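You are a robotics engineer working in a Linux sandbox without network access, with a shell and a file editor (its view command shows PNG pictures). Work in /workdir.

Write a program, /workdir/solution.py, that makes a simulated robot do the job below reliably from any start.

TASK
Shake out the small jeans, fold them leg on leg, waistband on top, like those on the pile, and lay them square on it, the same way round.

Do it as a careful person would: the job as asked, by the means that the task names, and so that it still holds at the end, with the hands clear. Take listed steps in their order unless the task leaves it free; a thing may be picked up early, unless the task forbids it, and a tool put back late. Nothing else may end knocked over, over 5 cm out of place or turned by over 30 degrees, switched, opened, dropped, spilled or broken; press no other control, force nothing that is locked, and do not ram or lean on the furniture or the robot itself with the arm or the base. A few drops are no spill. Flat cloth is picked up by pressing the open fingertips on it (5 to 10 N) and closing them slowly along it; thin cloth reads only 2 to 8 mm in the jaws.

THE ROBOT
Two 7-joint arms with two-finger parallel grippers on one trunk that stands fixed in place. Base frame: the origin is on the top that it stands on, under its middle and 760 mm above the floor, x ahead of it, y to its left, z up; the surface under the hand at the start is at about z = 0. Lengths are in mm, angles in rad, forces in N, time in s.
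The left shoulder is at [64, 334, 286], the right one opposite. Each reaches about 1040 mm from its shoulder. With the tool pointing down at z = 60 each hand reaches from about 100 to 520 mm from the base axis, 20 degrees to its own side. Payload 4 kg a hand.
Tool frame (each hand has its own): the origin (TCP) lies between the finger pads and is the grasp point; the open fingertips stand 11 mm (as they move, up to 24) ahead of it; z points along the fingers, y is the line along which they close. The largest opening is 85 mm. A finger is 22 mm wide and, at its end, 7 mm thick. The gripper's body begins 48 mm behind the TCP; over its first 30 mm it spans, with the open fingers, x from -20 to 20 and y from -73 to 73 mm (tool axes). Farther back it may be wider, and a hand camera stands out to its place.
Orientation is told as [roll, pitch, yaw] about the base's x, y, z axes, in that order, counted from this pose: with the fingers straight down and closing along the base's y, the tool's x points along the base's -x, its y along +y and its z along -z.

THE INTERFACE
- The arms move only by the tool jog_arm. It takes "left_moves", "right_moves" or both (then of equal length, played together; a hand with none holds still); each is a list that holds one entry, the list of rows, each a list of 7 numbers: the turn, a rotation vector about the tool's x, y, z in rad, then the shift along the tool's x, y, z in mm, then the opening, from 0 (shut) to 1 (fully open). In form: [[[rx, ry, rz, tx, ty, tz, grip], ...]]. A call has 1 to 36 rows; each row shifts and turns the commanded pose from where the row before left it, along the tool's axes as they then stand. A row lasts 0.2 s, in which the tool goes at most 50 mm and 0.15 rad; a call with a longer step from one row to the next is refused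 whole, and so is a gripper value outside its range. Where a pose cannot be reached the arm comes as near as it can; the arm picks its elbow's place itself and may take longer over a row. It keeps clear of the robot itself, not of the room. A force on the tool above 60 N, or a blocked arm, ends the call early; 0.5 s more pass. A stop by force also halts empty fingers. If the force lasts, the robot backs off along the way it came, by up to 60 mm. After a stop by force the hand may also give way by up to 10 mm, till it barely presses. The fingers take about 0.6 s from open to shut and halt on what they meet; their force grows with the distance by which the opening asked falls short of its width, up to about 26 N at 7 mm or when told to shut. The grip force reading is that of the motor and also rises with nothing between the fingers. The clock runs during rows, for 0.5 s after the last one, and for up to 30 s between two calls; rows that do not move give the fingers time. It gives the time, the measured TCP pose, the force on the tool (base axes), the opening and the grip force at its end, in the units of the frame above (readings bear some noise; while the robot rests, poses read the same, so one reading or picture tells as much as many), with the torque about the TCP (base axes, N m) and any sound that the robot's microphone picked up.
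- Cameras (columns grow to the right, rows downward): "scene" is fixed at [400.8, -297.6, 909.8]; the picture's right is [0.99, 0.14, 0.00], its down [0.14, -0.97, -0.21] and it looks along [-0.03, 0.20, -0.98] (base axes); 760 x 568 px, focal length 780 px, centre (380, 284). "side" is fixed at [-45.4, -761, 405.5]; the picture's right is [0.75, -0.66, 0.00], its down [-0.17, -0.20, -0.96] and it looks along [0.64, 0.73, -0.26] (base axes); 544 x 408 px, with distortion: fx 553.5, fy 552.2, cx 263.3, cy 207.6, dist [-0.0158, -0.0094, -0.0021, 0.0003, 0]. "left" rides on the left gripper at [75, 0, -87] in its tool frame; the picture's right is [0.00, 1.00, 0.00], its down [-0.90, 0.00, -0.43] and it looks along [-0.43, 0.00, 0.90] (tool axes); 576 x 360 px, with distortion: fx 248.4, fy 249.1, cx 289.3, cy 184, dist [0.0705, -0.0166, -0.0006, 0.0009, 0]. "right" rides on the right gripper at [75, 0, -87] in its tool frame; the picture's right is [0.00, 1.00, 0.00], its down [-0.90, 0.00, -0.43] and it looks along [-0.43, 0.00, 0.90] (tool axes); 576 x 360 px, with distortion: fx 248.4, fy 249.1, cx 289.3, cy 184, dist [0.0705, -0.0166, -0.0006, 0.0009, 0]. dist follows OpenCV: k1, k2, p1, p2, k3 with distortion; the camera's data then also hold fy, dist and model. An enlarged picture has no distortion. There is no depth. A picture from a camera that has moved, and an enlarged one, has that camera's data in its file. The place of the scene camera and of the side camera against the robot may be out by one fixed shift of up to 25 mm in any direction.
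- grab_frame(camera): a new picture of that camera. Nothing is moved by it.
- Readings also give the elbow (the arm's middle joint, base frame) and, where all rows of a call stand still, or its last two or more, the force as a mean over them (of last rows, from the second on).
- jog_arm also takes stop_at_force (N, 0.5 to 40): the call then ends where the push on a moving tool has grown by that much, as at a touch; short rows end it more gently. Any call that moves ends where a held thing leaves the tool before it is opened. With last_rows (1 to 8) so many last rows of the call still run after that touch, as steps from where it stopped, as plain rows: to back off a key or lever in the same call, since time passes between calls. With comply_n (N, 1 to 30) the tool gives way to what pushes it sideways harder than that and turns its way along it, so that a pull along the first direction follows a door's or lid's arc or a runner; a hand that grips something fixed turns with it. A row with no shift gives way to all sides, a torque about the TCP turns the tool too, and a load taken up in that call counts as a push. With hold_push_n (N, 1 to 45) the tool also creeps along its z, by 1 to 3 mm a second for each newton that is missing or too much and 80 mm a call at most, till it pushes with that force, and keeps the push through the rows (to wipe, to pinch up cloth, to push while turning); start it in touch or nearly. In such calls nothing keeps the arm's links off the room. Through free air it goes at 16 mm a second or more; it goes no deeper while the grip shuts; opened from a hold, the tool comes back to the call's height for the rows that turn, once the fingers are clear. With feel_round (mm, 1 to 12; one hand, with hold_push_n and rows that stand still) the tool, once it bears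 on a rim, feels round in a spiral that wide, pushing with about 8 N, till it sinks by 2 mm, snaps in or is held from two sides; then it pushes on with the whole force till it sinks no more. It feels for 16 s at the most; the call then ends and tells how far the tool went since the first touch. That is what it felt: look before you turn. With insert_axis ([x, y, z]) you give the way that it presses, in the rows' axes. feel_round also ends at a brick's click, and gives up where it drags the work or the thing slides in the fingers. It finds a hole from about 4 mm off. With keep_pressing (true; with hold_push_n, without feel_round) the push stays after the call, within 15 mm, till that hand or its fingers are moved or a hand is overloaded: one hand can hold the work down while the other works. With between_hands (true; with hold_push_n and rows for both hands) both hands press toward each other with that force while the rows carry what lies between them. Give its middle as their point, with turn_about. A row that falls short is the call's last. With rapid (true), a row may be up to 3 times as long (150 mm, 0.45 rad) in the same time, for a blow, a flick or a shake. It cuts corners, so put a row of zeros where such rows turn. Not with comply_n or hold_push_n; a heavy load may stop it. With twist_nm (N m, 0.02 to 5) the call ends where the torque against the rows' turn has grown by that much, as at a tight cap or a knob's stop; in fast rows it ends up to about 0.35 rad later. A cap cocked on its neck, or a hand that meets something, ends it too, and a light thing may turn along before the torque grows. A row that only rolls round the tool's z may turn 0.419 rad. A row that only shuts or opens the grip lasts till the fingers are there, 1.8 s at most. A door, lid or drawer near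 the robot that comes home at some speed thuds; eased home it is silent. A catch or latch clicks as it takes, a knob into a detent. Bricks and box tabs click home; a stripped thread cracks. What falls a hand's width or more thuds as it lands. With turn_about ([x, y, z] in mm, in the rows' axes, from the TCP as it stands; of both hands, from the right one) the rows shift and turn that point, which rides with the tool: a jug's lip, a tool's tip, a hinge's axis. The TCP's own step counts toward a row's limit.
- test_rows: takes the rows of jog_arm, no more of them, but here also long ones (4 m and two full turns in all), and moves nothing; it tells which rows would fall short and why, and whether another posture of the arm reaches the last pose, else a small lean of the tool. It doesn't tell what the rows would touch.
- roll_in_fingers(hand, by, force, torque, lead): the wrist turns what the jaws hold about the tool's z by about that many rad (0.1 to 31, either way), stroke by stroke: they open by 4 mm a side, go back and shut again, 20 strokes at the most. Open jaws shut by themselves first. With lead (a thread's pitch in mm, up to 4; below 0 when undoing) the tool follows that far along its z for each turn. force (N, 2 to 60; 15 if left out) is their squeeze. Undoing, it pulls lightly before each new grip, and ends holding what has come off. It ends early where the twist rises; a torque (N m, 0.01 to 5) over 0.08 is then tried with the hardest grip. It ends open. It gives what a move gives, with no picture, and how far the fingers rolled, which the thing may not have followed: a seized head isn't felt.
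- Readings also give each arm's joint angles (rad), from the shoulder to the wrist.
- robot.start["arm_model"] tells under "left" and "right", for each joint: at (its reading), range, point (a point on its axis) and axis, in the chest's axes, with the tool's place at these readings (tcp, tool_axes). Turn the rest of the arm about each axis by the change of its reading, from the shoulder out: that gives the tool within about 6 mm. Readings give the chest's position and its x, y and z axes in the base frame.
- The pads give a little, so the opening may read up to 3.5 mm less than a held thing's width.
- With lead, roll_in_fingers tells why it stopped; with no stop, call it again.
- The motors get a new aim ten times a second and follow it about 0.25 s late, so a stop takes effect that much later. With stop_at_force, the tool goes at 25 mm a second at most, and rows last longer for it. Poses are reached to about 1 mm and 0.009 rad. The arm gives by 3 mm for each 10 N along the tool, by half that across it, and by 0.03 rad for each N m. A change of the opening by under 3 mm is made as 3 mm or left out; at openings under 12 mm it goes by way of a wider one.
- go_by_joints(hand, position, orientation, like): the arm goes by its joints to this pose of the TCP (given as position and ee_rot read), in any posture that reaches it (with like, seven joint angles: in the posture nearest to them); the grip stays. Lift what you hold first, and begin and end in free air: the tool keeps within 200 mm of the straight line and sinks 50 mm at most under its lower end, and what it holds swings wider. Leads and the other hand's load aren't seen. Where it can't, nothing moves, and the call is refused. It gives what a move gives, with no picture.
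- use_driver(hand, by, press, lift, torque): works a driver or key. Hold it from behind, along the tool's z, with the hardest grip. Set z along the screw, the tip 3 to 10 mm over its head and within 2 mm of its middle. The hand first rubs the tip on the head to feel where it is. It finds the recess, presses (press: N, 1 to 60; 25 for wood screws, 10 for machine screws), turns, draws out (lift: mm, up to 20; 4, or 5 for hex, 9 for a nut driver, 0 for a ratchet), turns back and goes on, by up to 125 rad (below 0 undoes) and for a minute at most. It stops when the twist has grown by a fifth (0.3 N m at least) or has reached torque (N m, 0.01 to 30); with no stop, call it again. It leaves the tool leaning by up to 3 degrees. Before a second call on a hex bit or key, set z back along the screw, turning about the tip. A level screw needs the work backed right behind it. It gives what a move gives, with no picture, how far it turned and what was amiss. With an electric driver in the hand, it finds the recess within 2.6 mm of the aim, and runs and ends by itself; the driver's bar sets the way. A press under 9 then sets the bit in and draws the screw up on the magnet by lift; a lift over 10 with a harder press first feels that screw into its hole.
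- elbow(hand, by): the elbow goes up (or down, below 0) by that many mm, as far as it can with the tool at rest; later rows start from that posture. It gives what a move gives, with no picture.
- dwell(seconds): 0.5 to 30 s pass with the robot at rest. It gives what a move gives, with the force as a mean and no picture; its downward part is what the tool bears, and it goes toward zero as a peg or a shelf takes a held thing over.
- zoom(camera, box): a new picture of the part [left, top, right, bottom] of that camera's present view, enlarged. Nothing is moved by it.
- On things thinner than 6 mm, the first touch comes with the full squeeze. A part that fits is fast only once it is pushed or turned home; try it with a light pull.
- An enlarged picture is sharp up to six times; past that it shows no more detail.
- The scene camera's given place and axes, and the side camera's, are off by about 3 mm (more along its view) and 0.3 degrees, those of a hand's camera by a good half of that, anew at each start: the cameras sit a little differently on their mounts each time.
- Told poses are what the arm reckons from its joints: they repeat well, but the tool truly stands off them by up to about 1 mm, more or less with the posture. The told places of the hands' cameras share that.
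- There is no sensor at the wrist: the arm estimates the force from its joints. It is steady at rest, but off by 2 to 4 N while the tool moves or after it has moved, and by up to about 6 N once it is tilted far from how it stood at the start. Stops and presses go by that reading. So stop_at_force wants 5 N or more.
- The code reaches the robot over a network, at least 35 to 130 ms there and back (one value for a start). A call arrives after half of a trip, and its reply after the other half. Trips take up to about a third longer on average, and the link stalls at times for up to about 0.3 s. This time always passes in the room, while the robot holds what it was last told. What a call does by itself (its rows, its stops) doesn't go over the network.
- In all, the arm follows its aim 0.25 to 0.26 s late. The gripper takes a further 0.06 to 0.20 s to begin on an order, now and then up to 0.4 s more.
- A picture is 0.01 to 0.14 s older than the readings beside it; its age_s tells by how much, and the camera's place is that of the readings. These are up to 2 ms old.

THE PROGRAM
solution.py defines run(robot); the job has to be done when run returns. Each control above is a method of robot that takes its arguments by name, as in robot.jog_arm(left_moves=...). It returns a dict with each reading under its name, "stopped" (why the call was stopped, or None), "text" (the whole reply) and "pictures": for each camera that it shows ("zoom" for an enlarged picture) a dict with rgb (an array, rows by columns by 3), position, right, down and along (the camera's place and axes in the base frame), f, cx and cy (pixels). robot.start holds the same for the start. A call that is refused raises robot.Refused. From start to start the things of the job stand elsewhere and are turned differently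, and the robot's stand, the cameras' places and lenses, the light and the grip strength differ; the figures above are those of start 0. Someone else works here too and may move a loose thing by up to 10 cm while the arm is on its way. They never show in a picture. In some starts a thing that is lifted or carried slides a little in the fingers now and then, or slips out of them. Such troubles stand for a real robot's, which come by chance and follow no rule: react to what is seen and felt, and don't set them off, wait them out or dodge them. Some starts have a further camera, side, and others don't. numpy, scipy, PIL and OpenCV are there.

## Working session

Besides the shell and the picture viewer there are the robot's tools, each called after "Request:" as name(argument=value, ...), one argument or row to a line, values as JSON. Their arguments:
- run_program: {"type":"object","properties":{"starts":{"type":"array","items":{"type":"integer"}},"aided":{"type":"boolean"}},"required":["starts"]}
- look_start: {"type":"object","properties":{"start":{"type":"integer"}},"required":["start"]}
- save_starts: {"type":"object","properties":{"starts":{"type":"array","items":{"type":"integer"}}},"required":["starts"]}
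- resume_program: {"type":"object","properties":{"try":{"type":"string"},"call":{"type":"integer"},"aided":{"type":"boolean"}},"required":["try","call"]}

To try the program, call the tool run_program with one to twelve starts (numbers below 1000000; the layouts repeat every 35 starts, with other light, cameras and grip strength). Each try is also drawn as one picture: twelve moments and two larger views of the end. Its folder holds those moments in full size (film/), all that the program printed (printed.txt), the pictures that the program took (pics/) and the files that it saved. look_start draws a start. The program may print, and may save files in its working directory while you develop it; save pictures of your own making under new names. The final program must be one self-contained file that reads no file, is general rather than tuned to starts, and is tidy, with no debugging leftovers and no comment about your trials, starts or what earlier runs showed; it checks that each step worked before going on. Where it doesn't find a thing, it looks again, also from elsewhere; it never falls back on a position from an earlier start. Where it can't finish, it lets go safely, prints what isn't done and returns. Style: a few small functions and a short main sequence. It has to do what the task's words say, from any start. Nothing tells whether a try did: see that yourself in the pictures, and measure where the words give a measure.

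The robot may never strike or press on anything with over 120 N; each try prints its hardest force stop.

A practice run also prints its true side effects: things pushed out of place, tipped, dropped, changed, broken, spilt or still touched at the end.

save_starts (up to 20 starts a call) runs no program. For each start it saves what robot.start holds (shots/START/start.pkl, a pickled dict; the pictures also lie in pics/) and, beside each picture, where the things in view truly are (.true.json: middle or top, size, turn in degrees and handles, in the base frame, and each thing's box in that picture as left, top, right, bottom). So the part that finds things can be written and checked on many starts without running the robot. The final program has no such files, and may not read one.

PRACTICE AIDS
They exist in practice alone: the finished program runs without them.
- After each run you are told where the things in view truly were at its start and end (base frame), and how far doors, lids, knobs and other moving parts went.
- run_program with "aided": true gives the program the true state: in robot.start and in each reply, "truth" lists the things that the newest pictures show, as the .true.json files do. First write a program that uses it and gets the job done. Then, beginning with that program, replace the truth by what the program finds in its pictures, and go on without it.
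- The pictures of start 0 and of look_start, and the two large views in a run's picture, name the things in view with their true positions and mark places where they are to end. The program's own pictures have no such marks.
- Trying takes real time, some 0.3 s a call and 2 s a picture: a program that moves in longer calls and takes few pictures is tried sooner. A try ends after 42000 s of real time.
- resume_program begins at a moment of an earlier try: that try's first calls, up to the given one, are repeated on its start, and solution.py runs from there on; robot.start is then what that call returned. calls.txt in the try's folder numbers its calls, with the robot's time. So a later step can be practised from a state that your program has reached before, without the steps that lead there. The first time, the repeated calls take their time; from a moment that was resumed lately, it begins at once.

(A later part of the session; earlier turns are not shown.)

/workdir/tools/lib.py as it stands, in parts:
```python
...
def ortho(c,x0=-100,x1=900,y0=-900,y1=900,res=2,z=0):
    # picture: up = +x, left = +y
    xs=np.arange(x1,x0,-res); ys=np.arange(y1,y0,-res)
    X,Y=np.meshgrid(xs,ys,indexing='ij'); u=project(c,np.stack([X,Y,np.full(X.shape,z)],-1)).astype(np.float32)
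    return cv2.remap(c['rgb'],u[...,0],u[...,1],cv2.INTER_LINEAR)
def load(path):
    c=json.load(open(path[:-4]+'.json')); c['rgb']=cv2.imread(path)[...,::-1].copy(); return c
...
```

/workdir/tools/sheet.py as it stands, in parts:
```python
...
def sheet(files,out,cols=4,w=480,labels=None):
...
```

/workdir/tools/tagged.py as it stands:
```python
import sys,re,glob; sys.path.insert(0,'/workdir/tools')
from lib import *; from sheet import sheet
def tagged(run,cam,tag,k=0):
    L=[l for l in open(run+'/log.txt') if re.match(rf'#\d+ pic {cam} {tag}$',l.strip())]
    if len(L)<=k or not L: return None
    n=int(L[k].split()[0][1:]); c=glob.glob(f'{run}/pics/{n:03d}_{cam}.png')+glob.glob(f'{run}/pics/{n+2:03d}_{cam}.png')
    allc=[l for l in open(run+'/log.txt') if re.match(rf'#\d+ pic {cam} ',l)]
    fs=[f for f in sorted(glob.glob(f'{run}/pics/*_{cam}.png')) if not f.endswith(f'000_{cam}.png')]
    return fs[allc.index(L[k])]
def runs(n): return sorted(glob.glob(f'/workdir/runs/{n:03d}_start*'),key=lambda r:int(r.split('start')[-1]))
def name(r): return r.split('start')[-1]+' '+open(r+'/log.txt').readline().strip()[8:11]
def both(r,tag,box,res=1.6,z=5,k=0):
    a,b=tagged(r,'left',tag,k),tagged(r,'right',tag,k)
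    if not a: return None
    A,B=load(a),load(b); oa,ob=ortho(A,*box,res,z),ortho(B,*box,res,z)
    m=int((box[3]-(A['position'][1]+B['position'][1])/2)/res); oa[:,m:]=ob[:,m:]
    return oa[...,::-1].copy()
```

View /workdir/viz/o_open.png

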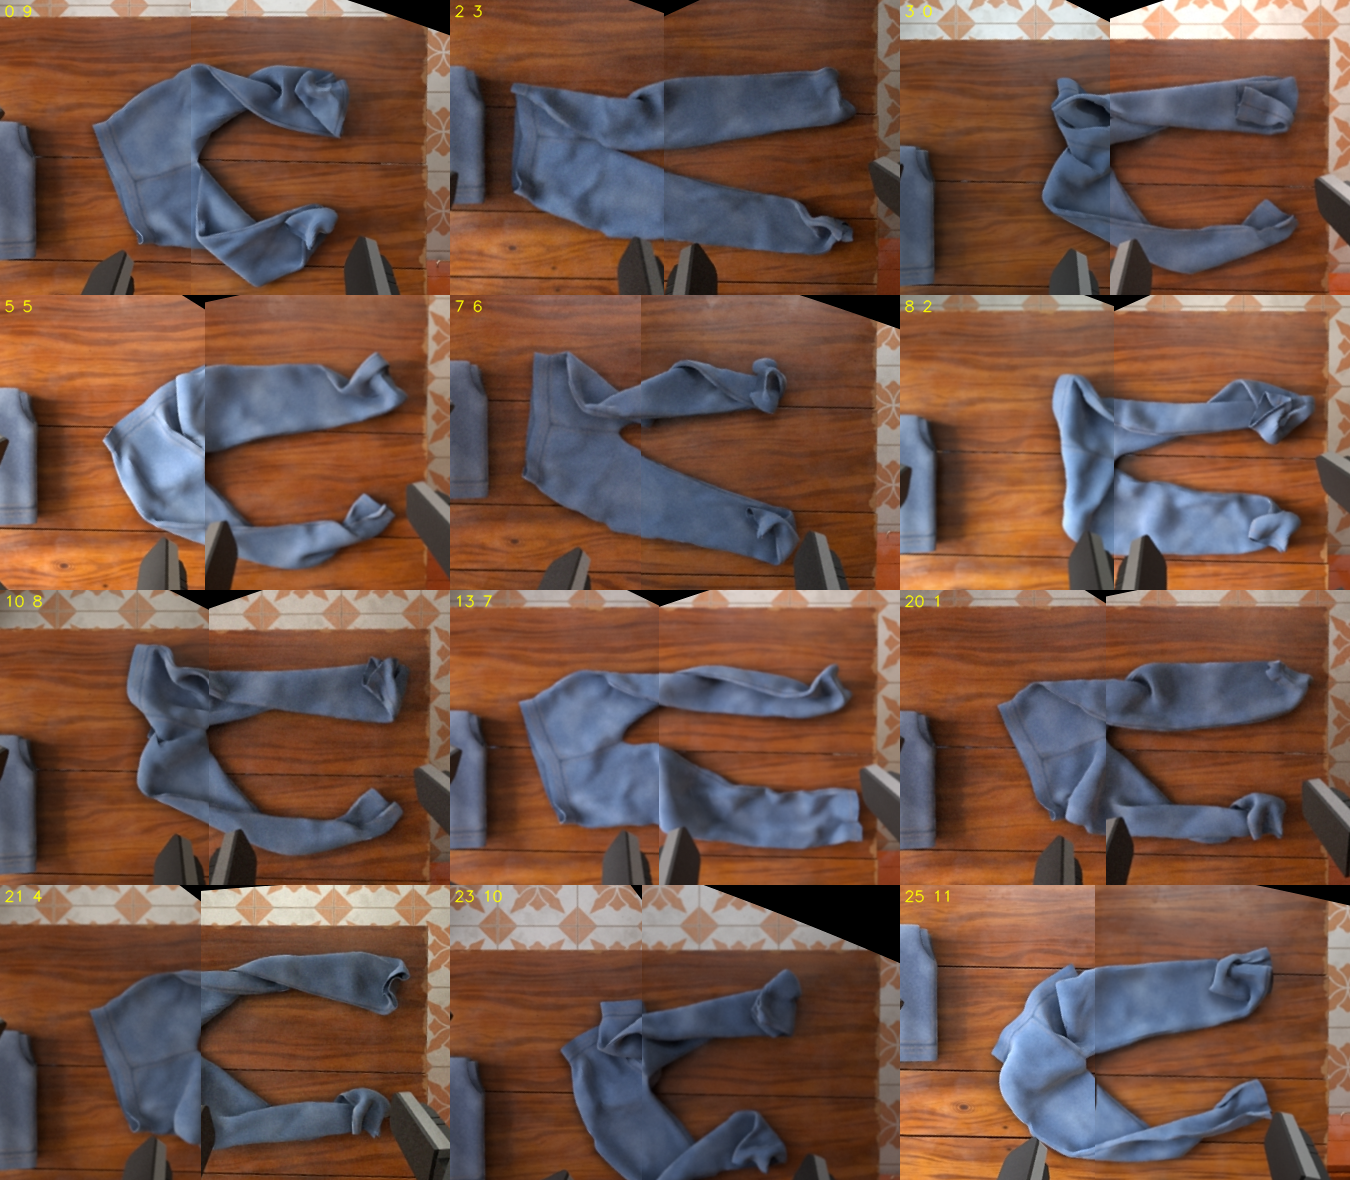

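View /workdir/viz/o_flat.png

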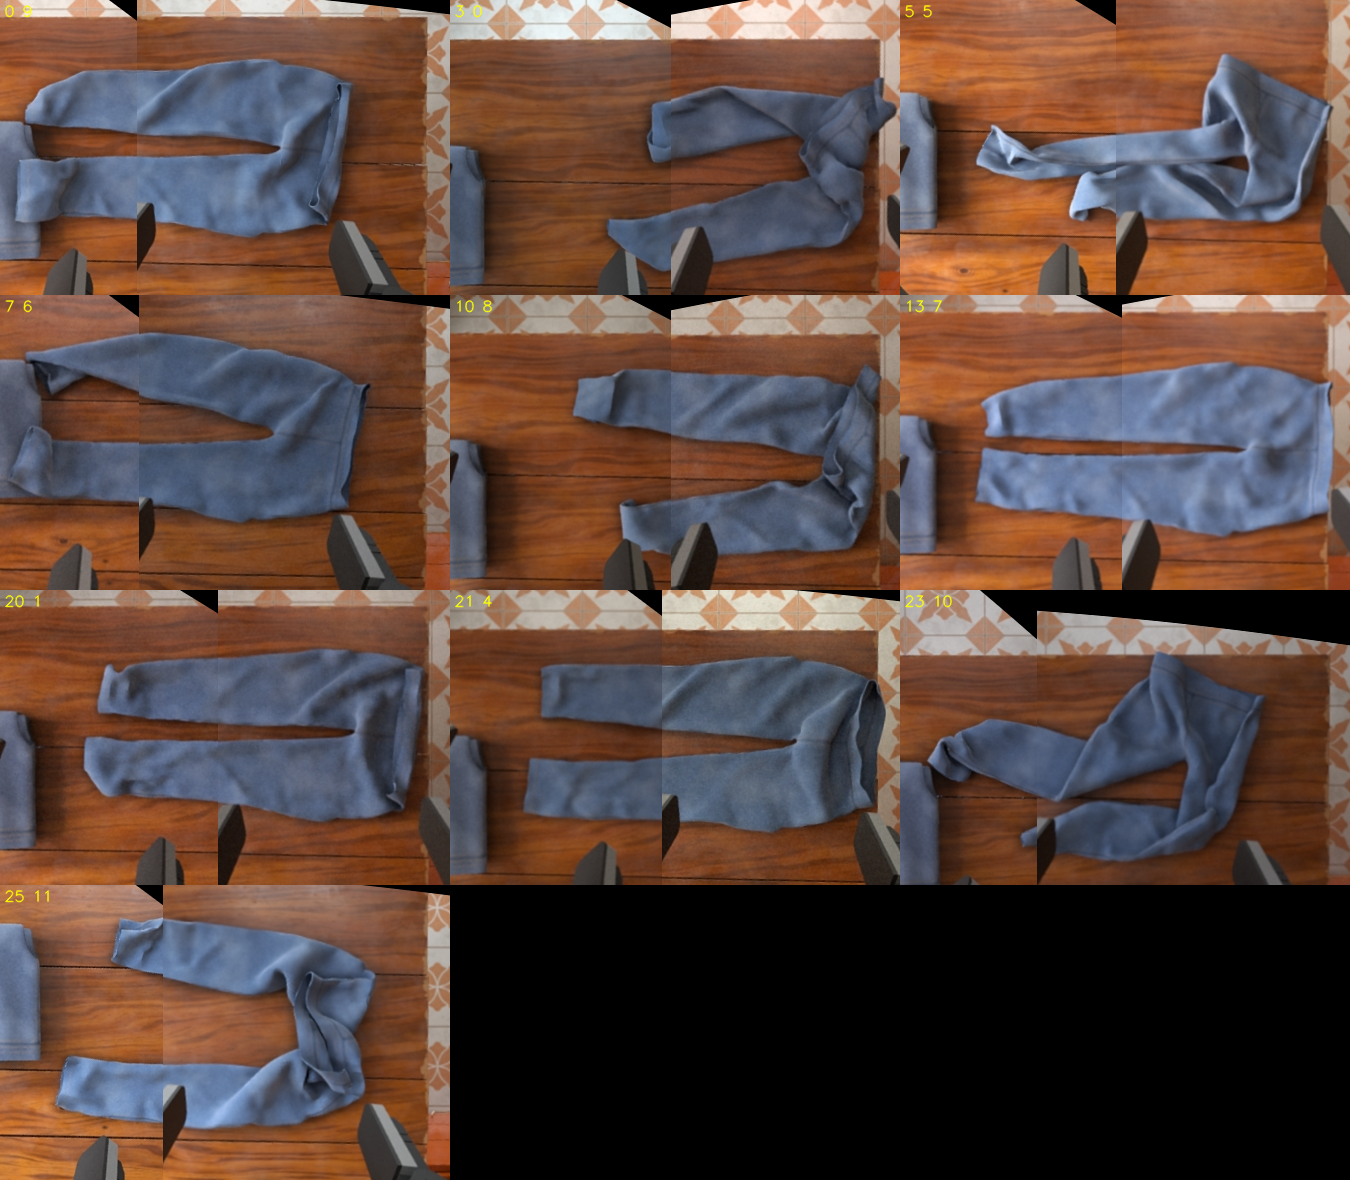

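View /workdir/runs/009_start0/film.png

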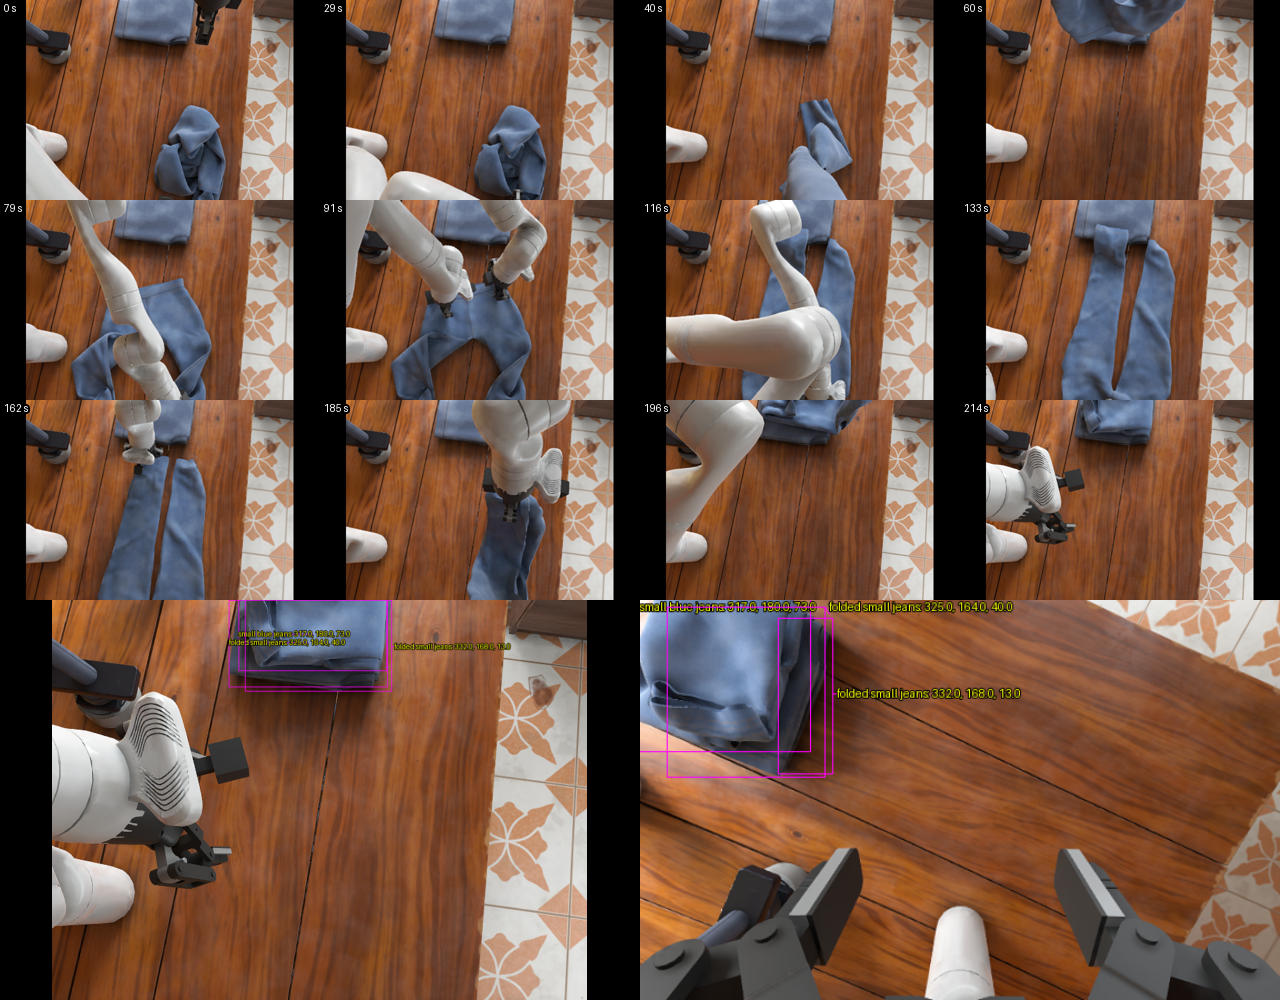

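```bash
cd /workdir; cat > /tmp/a.py <<'E'
import sys; sys.path.insert(0,'/workdir/tools')
from tagged import *
ims=[];labs=[]
for s in (0,7,13,21):
    r=f'/workdir/runs/009_start{s}'
    for cam,tag in (('left','hem released'),('left','waist held'),('left','end')):
        f=tagged(r,cam,tag)
        if f: ims.append(f); labs.append(f'{s} {tag}')
    z=sorted(glob.glob(r+'/pics/*_zoom.png'))[-1]; ims.append(z); labs.append(f'{s} zoom')
sheet(ims,'viz/a.png',4,450,labs)
E
python3 /tmp/a.py; for s in 0 2 3 5 7 8 10 13 20 21 23 25; do echo == $s $(head -1 runs/009_start$s/log.txt); grep -A1 -m1 -B1 "hems hang" runs/009_start$s/log.txt | cut -c1-260; grep -m1 -A3 " wait " runs/009_start$s/log.txt | tail -1 | cut -c1-200; done; cat runs/008_start3/solution.py | sed -n 1,80p
```

```text
== 0 variant 9
#21 [66.6/2741] wait s0 l:[505,60,735] w4.4 F[1,-1,-3] L[43,-28] q[0.4,0.2,-0.2,0.6,0.0,1.5,1.3] r:[235,59,734] w6.1 F[4,0,-4] L[35,32] q[-0.9,-0.2,-1.9,0.6,0.1,1.7,-1.0] 
#22 pic side hems hang
    T {'centre': [373,64,450],'top_z': 747,'own_corners': [[232,72,711],[529,14,727],[450,79,79],[223,63,145]],'lies_open': 0.11,'neck': [327,61,108]}
    T {'centre': [452,-327,332],'top_z': 817,'own_corners': [[409,-366,772],[454,-120,12],[450,-362,118],[385,-397,221]],'lies_open': 0.19,'neck': [407,-313,179]}
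== 2 variant 3
#20 [58.8/2398] wait s1 l:[506,359,736] w4.4 F[0,1,1] L[53,-16] q[-0.6,-0.0,-0.1,0.9,-0.6,1.5,2.2] r:[233,360,735] w4.4 F[0,-2,-1] L[25,65] q[1.0,0.5,-1.1,0.6,1.2,1.1,-1.7] 
#21 pic side hems hang
    T {'centre': [409,367,410],'top_z': 744,'own_corners': [[230,383,721],[522,303,708],[557,378,67],[321,379,61]],'lies_open': 0.11,'neck': [434,348,54]}
    T {'centre': [438,-277,316],'top_z': 808,'own_corners': [[412,-306,768],[456,2,2],[456,-355,101],[344,-377,210]],'lies_open': 0.22,'neck': [399,-314,157]}
== 3 variant 0
#20 [59.4/2466] wait s1 l:[495,308,735] w6.1 F[1,1,-1] L[42,-26] q[-0.6,0.1,-0.3,0.6,-0.6,1.7,0.0] r:[225,308,736] w6.1 F[0,0,-1] L[27,58] q[-1.3,-0.4,-1.9,0.6,-0.7,1.2,-1.1] 
#21 pic side hems hang
    T {'centre': [439,296,460],'top_z': 750,'own_corners': [[219,327,721],[510,340,627],[633,318,179],[456,266,117]],'lies_open': 0.16,'neck': [539,284,152]}
    T {'centre': [441,-244,267],'top_z': 801,'own_corners': [[406,-306,768],[515,-39,2],[514,-339,35],[322,-340,134]],'lies_open': 0.24,'neck': [418,-326,84]}
== 5 variant 5
#20 [53.0/2293] wait s1 l:[504,259,736] w7.2 F[2,0,-2] L[42,-24] q[-0.6,0.1,-0.6,0.6,-0.3,1.7,1.8] r:[234,259,737] w4.4 F[0,-2,-2] L[30,52] q[-1.2,-0.5,-1.6,0.6,-0.8,1.3,-1.0] 
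#21 pic side hems hang
    T {'centre': [437,256,453],'top_z': 746,'own_corners': [[232,278,719],[554,241,683],[612,224,156],[426,286,100]],'lies_open': 0.15,'neck': [524,263,129]}
    T {'centre': [437,-239,270],'top_z': 804,'own_corners': [[413,-310,767],[508,-10,1],[512,-285,40],[358,-288,130]],'lies_open': 0.23,'neck': [412,-318,89]}
== 7 variant 6
#20 [59.1/2414] wait s0 l:[505,59,735] w6.0 F[0,0,-2] L[43,-28] q[0.6,0.1,0.2,0.6,-0.1,1.5,-0.5] r:[235,58,736] w4.0 F[0,1,-4] L[35,32] q[-0.9,-0.4,-1.1,0.6,-0.7,1.8,-0.8] 
#21 pic side hems hang
    T {'centre': [415,75,423],'top_z': 749,'own_corners': [[235,70,713],[556,78,740],[571,163,105],[353,123,71]],'lies_open': 0.14,'neck': [458,105,74]}
    T {'centre': [450,-356,270],'top_z': 806,'own_corners': [[413,-369,775],[454,-104,18],[521,-421,38],[380,-436,126]],'lies_open': 0.22,'neck': [435,-426,87]}
== 8 variant 2
#20 [56.1/2328] wait s1 l:[506,359,735] w6.7 F[4,-2,3] L[47,-28] q[-0.6,0.1,-0.0,0.7,-0.8,1.7,0.2] r:[235,359,736] w4.8 F[2,1,1] L[29,64] q[1.1,0.5,-1.1,0.6,1.2,1.1,-1.7] 
#21 pic side hems hang
    T {'centre': [408,350,492],'top_z': 751,'own_corners': [[231,381,722],[554,352,702],[536,368,162],[319,350,163]],'lies_open': 0.1,'neck': [429,311,156]}
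    T {'centre': [447,-270,325],'top_z': 813,'own_corners': [[408,-305,766],[453,-110,3],[513,-312,113],[445,-426,221]],'lies_open': 0.19,'neck': [445,-345,166]}
== 10 variant 8
#20 [57.2/2295] wait s1 l:[495,308,734] w7.9 F[2,-2,-1] L[42,-23] q[-0.4,0.1,-0.1,0.6,-0.6,1.8,0.0] r:[225,309,736] w5.5 F[3,2,1] L[27,58] q[-1.3,-0.5,-1.9,0.6,-0.7,1.2,-1.1] 
#21 pic side hems hang
    T {'centre': [414,290,460],'top_z': 757,'own_corners': [[220,326,722],[548,316,685],[562,231,164],[396,256,123]],'lies_open': 0.16,'neck': [474,250,150]}
    T {'centre': [433,-235,273],'top_z': 806,'own_corners': [[408,-305,770],[532,10,2],[509,-293,44],[345,-296,134]],'lies_open': 0.24,'neck': [409,-317,92]}
== 13 variant 7
#20 [64.1/2718] wait s1 l:[504,310,736] w4.3 F[0,1,-2] L[43,-25] q[-0.7,0.1,-0.5,0.6,-0.5,1.7,1.9] r:[235,309,736] w4.3 F[0,1,-2] L[30,58] q[-1.3,-0.5,-1.8,0.6,-0.8,1.2,-1.0] 
#21 pic side hems hang
    T {'centre': [374,316,453],'top_z': 748,'own_corners': [[234,330,714],[518,286,721],[450,314,80],[227,310,152]],'lies_open': 0.1,'neck': [329,298,114]}
    T {'centre': [451,-272,321],'top_z': 813,'own_corners': [[413,-310,765],[427,-68,3],[443,-319,104],[395,-351,208]],'lies_open': 0.18,'neck': [413,-267,164]}
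== 20 variant 1
#20 [61.1/2631] wait s1 l:[505,260,734] w5.0 F[-1,1,-2] L[42,-25] q[-0.5,0.1,-0.4,0.6,-0.4,1.7,1.8] r:[235,259,736] w5.0 F[0,-2,-2] L[30,52] q[-1.2,-0.4,-1.7,0.6,-0.7,1.3,-1.0] 
#21 pic side hems hang
    T {'centre': [378,260,463],'top_z': 746,'own_corners': [[233,278,718],[516,199,704],[473,267,100],[246,219,155]],'lies_open': 0.12,'neck': [350,235,121]}
    T {'centre': [429,-271,320],'top_z': 810,'own_corners': [[409,-306,768],[452,-53,2],[441,-342,103],[377,-407,215]],'lies_open': 0.2,'neck': [383,-327,163]}
== 21 variant 4
#20 [60.5/2596] wait s0 l:[495,208,735] w4.4 F[-2,0,-2] L[40,-28] q[0.0,0.1,0.1,0.6,-0.5,1.7,-0.2] r:[225,208,736] w4.4 F[2,-3,-6] L[27,49] q[-1.2,-0.4,-1.6,0.6,-0.7,1.5,-1.0] 
#21 pic side hems hang
    T {'centre': [362,204,456],'top_z': 750,'own_corners': [[218,225,718],[549,212,724],[448,201,90],[215,221,149]],'lies_open': 0.1,'neck': [320,189,115]}
    T {'centre': [441,-283,320],'top_z': 812,'own_corners': [[407,-306,768],[449,-9,10],[475,-361,106],[355,-407,217]],'lies_open': 0.22,'neck': [403,-339,161]}
== 23 variant 10
#20 [54.0/2226] wait s0 l:[445,59,736] w7.7 F[0,-2,-1] L[40,-28] q[0.6,0.1,-0.0,0.6,0.0,1.6,-0.6] r:[175,59,736] w4.4 F[1,1,-3] L[3,48] q[-0.1,-0.1,-0.9,0.8,-0.5,1.7,-1.1] 
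#21 pic side hems hang
    T {'centre': [369,38,446],'top_z': 747,'own_corners': [[156,74,721],[470,56,677],[463,77,142],[370,25,95]],'lies_open': 0.14,'neck': [461,-24,126]}
    T {'centre': [442,-311,271],'top_z': 804,'own_corners': [[406,-369,771],[469,-62,1],[517,-374,43],[361,-436,131]],'lies_open': 0.24,'neck': [429,-384,93]}
== 25 variant 11
#20 [53.4/2104] wait s0 l:[504,109,734] w9.4 F[0,0,-3] L[43,-26] q[0.0,0.1,-0.5,0.6,0.0,1.5,1.4] r:[234,109,735] w4.3 F[-1,0,-2] L[33,37] q[-0.9,-0.3,-1.4,0.6,-0.5,1.6,-0.9] 
#21 pic side hems hang
    T {'centre': [413,116,444],'top_z': 745,'own_corners': [[233,121,715],[530,66,724],[548,77,127],[378,167,96]],'lies_open': 0.16,'neck': [472,144,118]}
    T {'centre': [454,-268,273],'top_z': 805,'own_corners': [[412,-321,775],[515,14,2],[555,-334,50],[363,-387,136]],'lies_open': 0.24,'neck': [462,-353,95]}
import sys; sys.path.insert(0,'/workdir/tools')
from steps import *
import traceback
V=lambda *x:np.array(x,float)
G=[Grip(50,35,7,0,0),Grip(36,26,7,0,1),Grip(60,10,7,0,1),Grip(50,35,7,8,0),Grip(44,5,7,0,1),Grip(44,10,7,5,1)]
def cloth(pics,C,z=4):
    ch=None
    for p in pics: ch=paint(p,denim(p),z,ch)
    i,j=((C-CORNER)/CELL).astype(int); ch[max(i-85,0):i+85,j-62:j+90]=0
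    return patches(ch)[0]
def zoom(a,cam,pic,P,r=90):
    from lib import project
    u=project(pic,raised(P,5)[None])[0]; k=r*pic['f']/np.linalg.norm(raised(P)-pic['position'])
    b=[int(max(u[0]-k*1.3,0)),int(max(u[1]-k,0)),int(min(u[0]+k*1.3,575)),int(min(u[1]+k,359))]
    if b[2]-b[0]>20 and b[3]-b[1]>20: a.robot.zoom(camera=cam,box=b); a.n+=1
def take_tail(a,h,C,g):
    s=SIDE[h]
    for k in range(2):
        pic=a.pic(h,tag='tail'); e,way,w=leg_end(cloth(pic,C),V(0,s)); log('tail',e,way,w); zoom(a,h,pic[0],e)
        back=a.pose(h)
        pinch(a,{h:(e,-way,0,(s,))},g)
        a.move(240,False,'test',**{h:[Pose(a.pose(h).at+50*UP)]}); a.pic(h,'scene',tag='pinched')
        if a.holds(h): return
        g=G[0]; a.move(400,True,'back',**{h:[back]})
    raise Trouble('no tail')
def job(a):
    v=variant('e8')%12; g=G[v%6]; log('variant',v,g)
    t=a.T['jeans']; C=V(*a.T['pile1']['centre'][:2]); px,py=C
    a.swing('left',look_pose('left',C+[120,-30])); a.swing('right',look_pose('right',t['centre'][:2]))
    a.pic('left','right',tag='heap')
    c=V(*t['centre'][:2]); p=V(*t['own_corners'][0][:2]); u=(c-p)/norm(c-p)
    pinch(a,{'right':(p+[12,0],u,0,(-1,))},Grip(60,15,7,7*(v//2%2),0),z=8)
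    trail(a,'right',400,60)
    take_tail(a,'left',C,g)
    if v>=6:
        a.move(400,False,'both',left=[Pose((450,20,750),0.,NIL)])
        a.play({'right':[a.pose('right')._replace(gap=60)]},'let go'); trail(a,'left',400,-60)
        take_tail(a,'right',C,g)
    xc=min(px+135,420); y0=py-105
    spread(a,xc,y0,135)
    def look(tag):
        a.move(480,True,'look',left=[look_pose('left',(xc+40,y0-200))],right=[look_pose('right',(xc+40,y0-560))])
        return a.pic('left','right','scene',tag=tag)[:2]
    pics=look('flat'); t=a.T['jeans']
    K=np.array(t['own_corners'])[:,:2]; H=K[:2][np.argsort(K[:2,0])]; W=K[2:][np.argsort(K[2:,0])]
    for q in H: zoom(a,'right',pics[1],q+(H.mean(0)-q)*.3)
    if t['lies_open']<.8 or norm(W[1]-W[0])<240: return
    u=W.mean(0)-H.mean(0); u/=norm(u)
    fold(a,{'left':(W[1]-22*u,W[0]-22*u),'right':(H[1]+25*u,H[0]+25*u)},g)
    pics=look('strip'); P=cloth(pics,C)
    zoom(a,'left',pics[0],W[0]+[60,-30],120); zoom(a,'right',pics[1],H[0]+[60,30],120)
    waist,_,ww=leg_end(P,u); hem,_,hw=leg_end(P,-u); L=(waist-hem)@u; log('strip',waist,ww,hem,hw,L)
    deposit(a,waist,hem,u,C,V(1,0),g,L)
    a.move(480,True,'look',left=[look_pose('left',C+[100,0],330)]); pic=a.pic('left','right','scene','side',tag='end'); zoom(a,'left',pic[0],C,190)
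def run(robot):
    a=Dev(robot)
    try: job(a)
    except Exception: log(traceback.format_exc()[-600:])
```

View /workdir/viz/a.png

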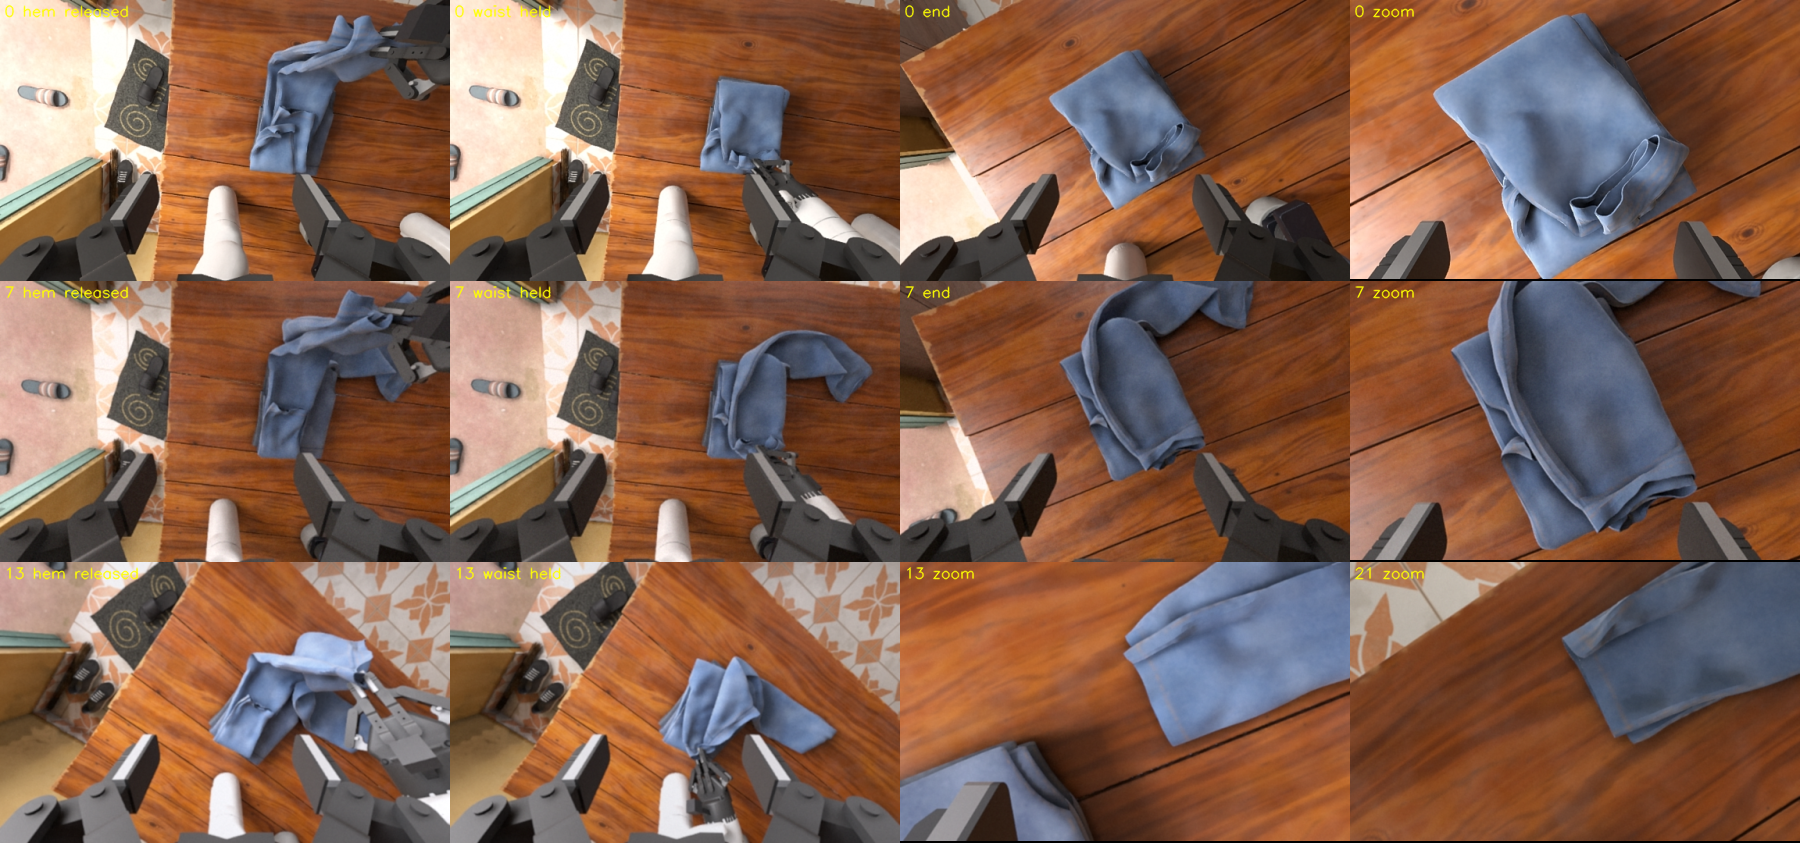

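```bash
cd /workdir; cat > /tmp/b.py <<'E'
import re,glob
for b in (7,8,9):
  for r in sorted(glob.glob(f'runs/00{b}_start*')):
    try: L=[l for l in open(r+'/log.txt') if re.match(r'#\d+ \[',l)]
    except: continue
    out=[]
    for p,l in zip(L,L[1:]):
        if ' close ' in l[:30]:
            t0=re.search(r'\[([\d.]+)/(\d+)',p).groups(); t1=re.search(r'\[([\d.]+)/(\d+)',l).groups()
            w0=re.findall(r' w([\d.]+)',p); w1=re.findall(r' w([\d.]+)',l)
            out.append(f"{float(t1[0])-float(t0[0]):.1f}s/{int(t1[1])-int(t0[1])} "+','.join(f'{float(a):.0f}>{b}' for a,b in zip(w0,w1) if abs(float(a)-float(b))>5))
    print(r[5:],' | '.join(out))
E
python3 /tmp/b.py; sed -n 1,14p runs/009_start0/calls.txt | cut -c1-700; cat runs/009_start0/printed.txt | head -20; grep -h "left the\|slip" runs/00[5-9]*/log.txt | cut -c1-60,200-420
```

```text
008_start10 3.6s/128 60>7.2 | 2.5s/84 36>7.6 | 7.1s/180 36>8.4
008_start13 3.6s/118 61>7.1 | 3.0s/102 44>2.4 | 7.2s/121 45>8.4 | 7.2s/153 45>3.2,44>8.0 | 2.6s/53 45>0.0,44>2.4
008_start15 8.7s/333 60>6.8 | 7.0s/226 37>8.8
008_start16 7.8s/296 61>7.6 | 7.1s/240 44>8.2
008_start19 2.8s/109 60>6.7 | 3.2s/94 51>6.0
008_start24 8.5s/310 61>7.8 | 2.7s/78 44>5.3
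008_start27 2.8s/102 60>7.3 | 2.7s/81 44>4.4
008_start28 7.6s/267 60>8.2 | 2.9s/96 61>6.2 | 2.8s/57 61>5.9
008_start3 8.0s/287 61>6.8 | 3.3s/117 50>7.6
008_start31 3.0s/116 61>7.2 | 2.7s/79 61>8.8
008_start33 3.5s/122 60>8.0
008_start34 7.9s/273 60>7.6 | 3.3s/105 51>10.4
009_start0 8.6s/824 61>6.7 | 7.8s/255 51>7.6 | 8.4s/342 50>6.7,51>6.1 | 8.6s/242 50>6.7 | 7.2s/202 44>6.7,46>8.8 | 4.6s/134 65>12.8,65>12.4
009_start10 7.7s/653 60>6.8 | 3.3s/124 50>8.4 | 13.2s/697 50>7.9,51>6.5 | 7.1s/277 36>7.6,36>3.6
009_start13 7.8s/690 61>7.1 | 8.2s/292 50>7.6 | 7.8s/320 50>8.0,50>10.4 | 7.1s/223 44>4.3,45>6.0 | 8.5s/264 50>8.0,50>9.9
009_start2 7.9s/730 60>7.0 | 4.3s/149 50>8.9 | 8.9s/464 51>6.7,51>5.9
009_start20 7.8s/731 60>6.9 | 7.8s/278 50>6.9 | 3.1s/132 51>7.6,50>7.9 | 4.8s/167 44>5.0,45>5.9 | 1.6s/80 51>28.7,50>37.6
009_start21 8.8s/789 60>6.4 | 8.4s/312 51>6.0 | 2.9s/148 51>11.6,51>8.4 | 7.3s/228 44>4.4,45>7.2 | 3.9s/166 64>8.0,65>8.8
009_start23 8.5s/760 61>8.4 | 3.5s/128 51>9.2 | 8.0s/441 50>8.8,50>7.3 | 2.4s/97 44>4.4,44>7.3
009_start25 7.6s/653 60>7.6 | 2.8s/108 50>11.2 | 8.6s/530 51>5.0,51>8.3 | 8.6s/239 51>7.9
009_start3 7.6s/663 61>7.6 | 8.8s/315 50>6.8 | 7.8s/417 51>7.6,51>6.8 | 7.1s/255 44>6.8,44>6.1 | 3.4s/127 50>8.4,51>8.4
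009_start5 8.1s/763 61>6.8 | 2.8s/112 51>8.8 | 8.5s/439 51>7.2,51>6.8 | 7.0s/234 37>4.4,36>6.8 | 8.9s/351 65>7.2,64>9.2
009_start7 8.0s/724 61>6.8 | 7.6s/242 51>6.8 | 8.9s/411 51>6.0,50>6.8 | 7.1s/223 44>7.2,45>6.0 | 7.6s/295 50>8.5,51>8.8
009_start8 7.8s/638 61>8.1 | 2.8s/115 50>7.8 | 7.6s/355 50>8.5,50>7.8
1 7.8 s go_by_joints
2 16.0 s go_by_joints
3 16.4 s grab_frame
4 16.5 s grab_frame
5 18.0 s jog_arm
6 19.2 s jog_arm
7 20.6 s jog_arm
8 29.2 s jog_arm
9 34.4 s jog_arm
10 35.7 s jog_arm
11 40.5 s jog_arm
12 40.6 s grab_frame
13 42.6 s jog_arm
14 44.5 s jog_arm
#21 [54.9/1199] lift2 s1 l:[543,58,800] w0.0 F[-1,0,2] L[56,nd): the held thing left the tool; the commanded pose is now the
core.Trouble: stopped in row 11 (left hand): the held thing 
#18 [48.2/1003] test s1 l:[472,-13,78] w4.7 F[2,0,0] L[0,0] he held thing left the tool; the commanded pose is now the 
core.Trouble: stopped in row 2 (left hand): the held thing l
#18 [40.3/682] test s2 l:[510,64,77] w4.7 F[0,0,-1] L[1,0] qhe held thing left the tool; the commanded pose is now the 
core.Trouble: stopped in row 2 (left hand): the held thing l
#11 [35.6/548] tail s5 l:[356,144,400] w85.2 F[0,1,1] L[23,-hand): the held thing left the tool; the commanded pose is now th
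core.Trouble: stopped in row 14 (right hand): the held thing
#23 [57.4/1218] lift s1 l:[413,-38,976] w7.6 F[-1,1,-2] L[69hand): the held thing left the tool; the commanded pose is now the 
core.Trouble: stopped in row 5 (left hand): the held thing l
#55 [147.8/4935] fold s0 l:[481,100,74] w0.0 F[-3,0,0] L[-29d): the held thing left the tool; the commanded pose is now the
core.Trouble: stopped in row 11 (left hand): the held thing 
#68 [141.9/4772] close s0 l:[518,131,32] w28.7 F[0,2,3] L[0,the held thing left the tool; the commanded pose is now the
core.Trouble: stopped in row 3 (right hand): the held thing 
#50 [124.0/4293] drag s0 l:[349,110,401] w85.3 F[0,0,-1] L[2): the held thing left the tool; the commanded pose is now the
core.Trouble: stopped in row 4 (right hand): the held thing 
```

```bash
cd /workdir; cat > /tmp/a.py <<'E'
import sys; sys.path.insert(0,'/workdir/tools')
from tagged import *
ims=[];labs=[]
for s in (0,2,13,20,21,8,7,3,5,10,23,25):
    r=f'/workdir/runs/009_start{s}'
    f=tagged(r,'left','tail'); A=load(f)
    l=[l for l in open(r+'/log.txt') if l.startswith('tail')][0]; e=np.array(eval(l.split()[1])); w=np.array(eval(l.split()[2]))
    o=ortho(A,250,700,e[1]-420,e[1]+80,1.2,5)[...,::-1].copy()
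    p=e-35*w; cv2.circle(o,(int((e[1]+80-p[1])/1.2),int((700-p[0])/1.2)),5,(0,0,255),1)
    ims.append(o); labs.append(name(r)+' '+l.split()[3])
sheet(ims,'viz/a.png',4,416,labs)
ims=[];labs=[]
for s in (0,2,13,20,21,8,7,3,5,10,23,25):
    r=f'/workdir/runs/009_start{s}'
    f=tagged(r,'right','heap'); A=load(f)
    l=[l for l in open(r+'/log.txt') if l.startswith('    T')][0]; t=eval(l[6:]); c=t['centre']
    o=ortho(A,c[0]-190,c[0]+190,c[1]-230,c[1]+220,1.1,25)[...,::-1].copy()
    for k,p in enumerate(t['own_corners']): cv2.putText(o,str(k),(int((c[1]+220-p[1])/1.1)-4,int((c[0]+190-p[0])/1.1)+4),0,.5,(0,0,255),1)
    ims.append(o); labs.append(name(r))
sheet(ims,'viz/b.png',4,409,labs)
E
python3 /tmp/a.py
```

```text
(no output)
```

View /workdir/viz/a.png

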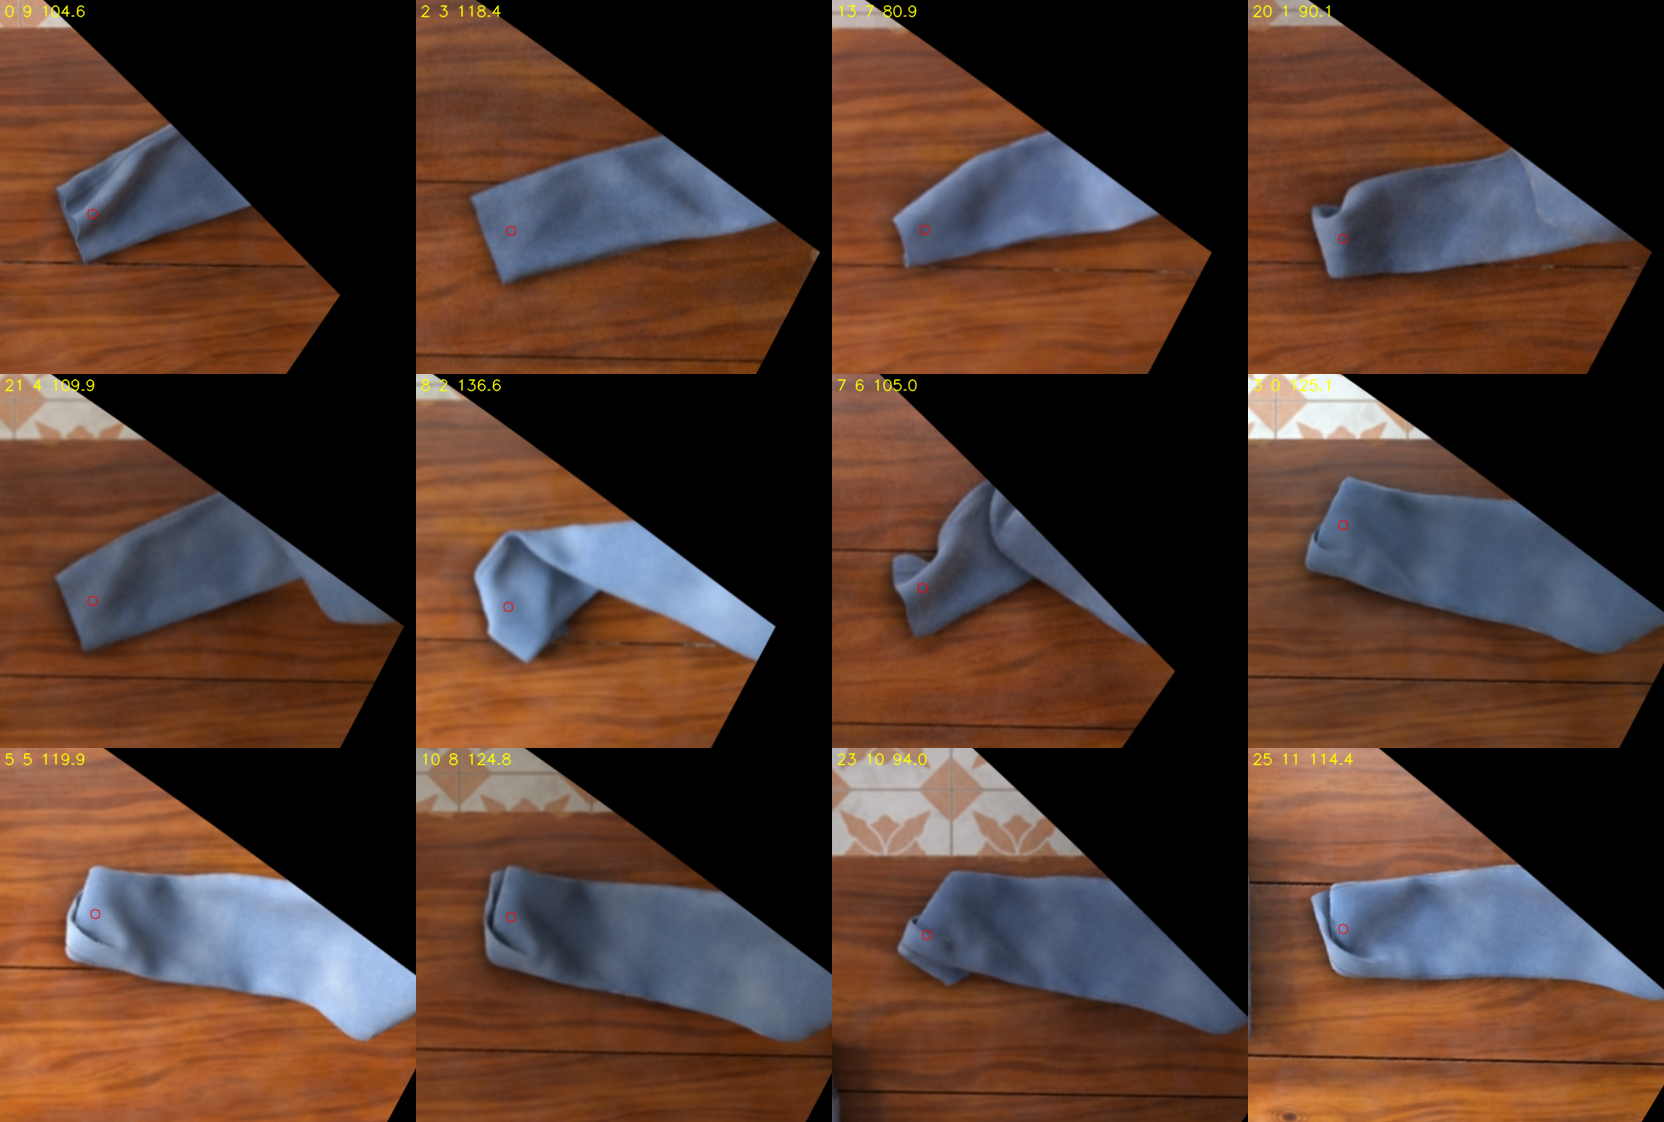

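View /workdir/viz/b.png

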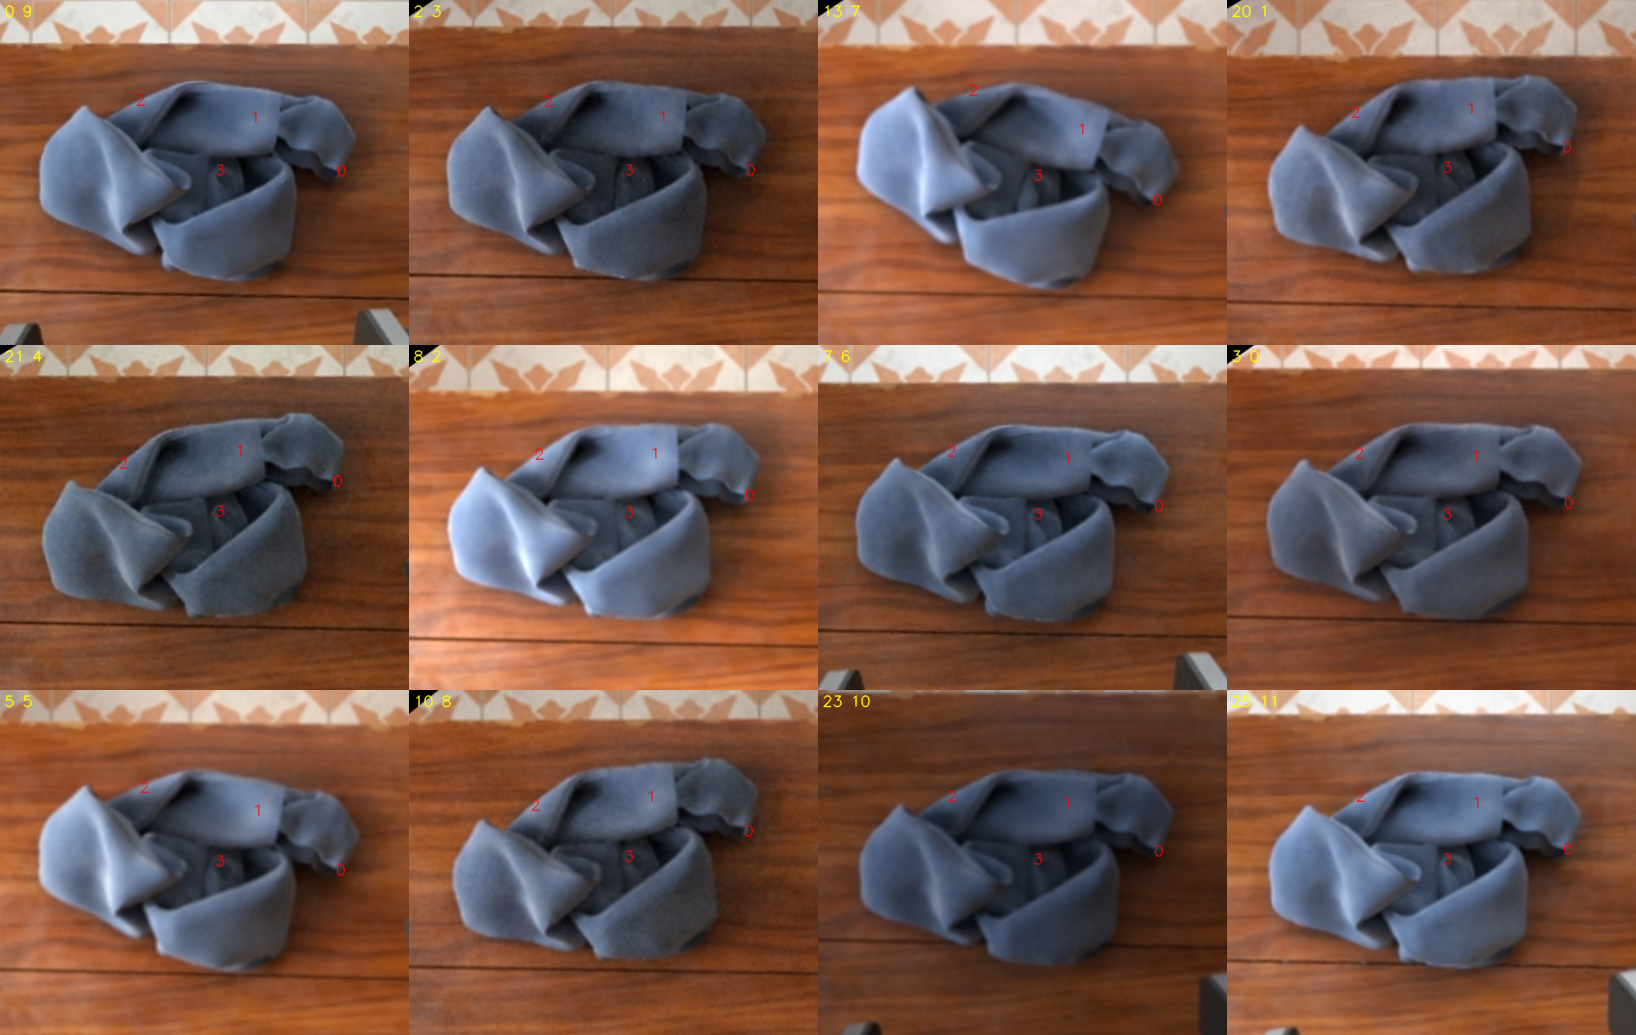

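```bash
cd /workdir; cat > /tmp/a.py <<'E'
import sys; sys.path.insert(0,'/workdir/tools')
from tagged import *
PC={3:(275,414),10:(275,414),13:(325,414),2:(425,464),5:(375,364),8:(325,464),20:(325,364),21:(275,314),0:(325,164),7:(425,164),23:(225,164),25:(475,214)}
ims=[];labs=[]
for s in (0,7,13,20,21):
    r=f'/workdir/runs/009_start{s}'; px,py=PC[s]
    for tag in ('slid' if s in(0,7) else 'flat','strip'):
        im=both(r,tag,(170,640,py-900,py-90),1.0); 
        for x in range(200,640,50): cv2.line(im,(0,640-x),(12,640-x),(0,255,255),1)
        ims.append(im); labs.append(name(r)+tag)
sheet(ims,'viz/a.png',2,810,labs)
E
python3 /tmp/a.py
```

```text
(no output)
```

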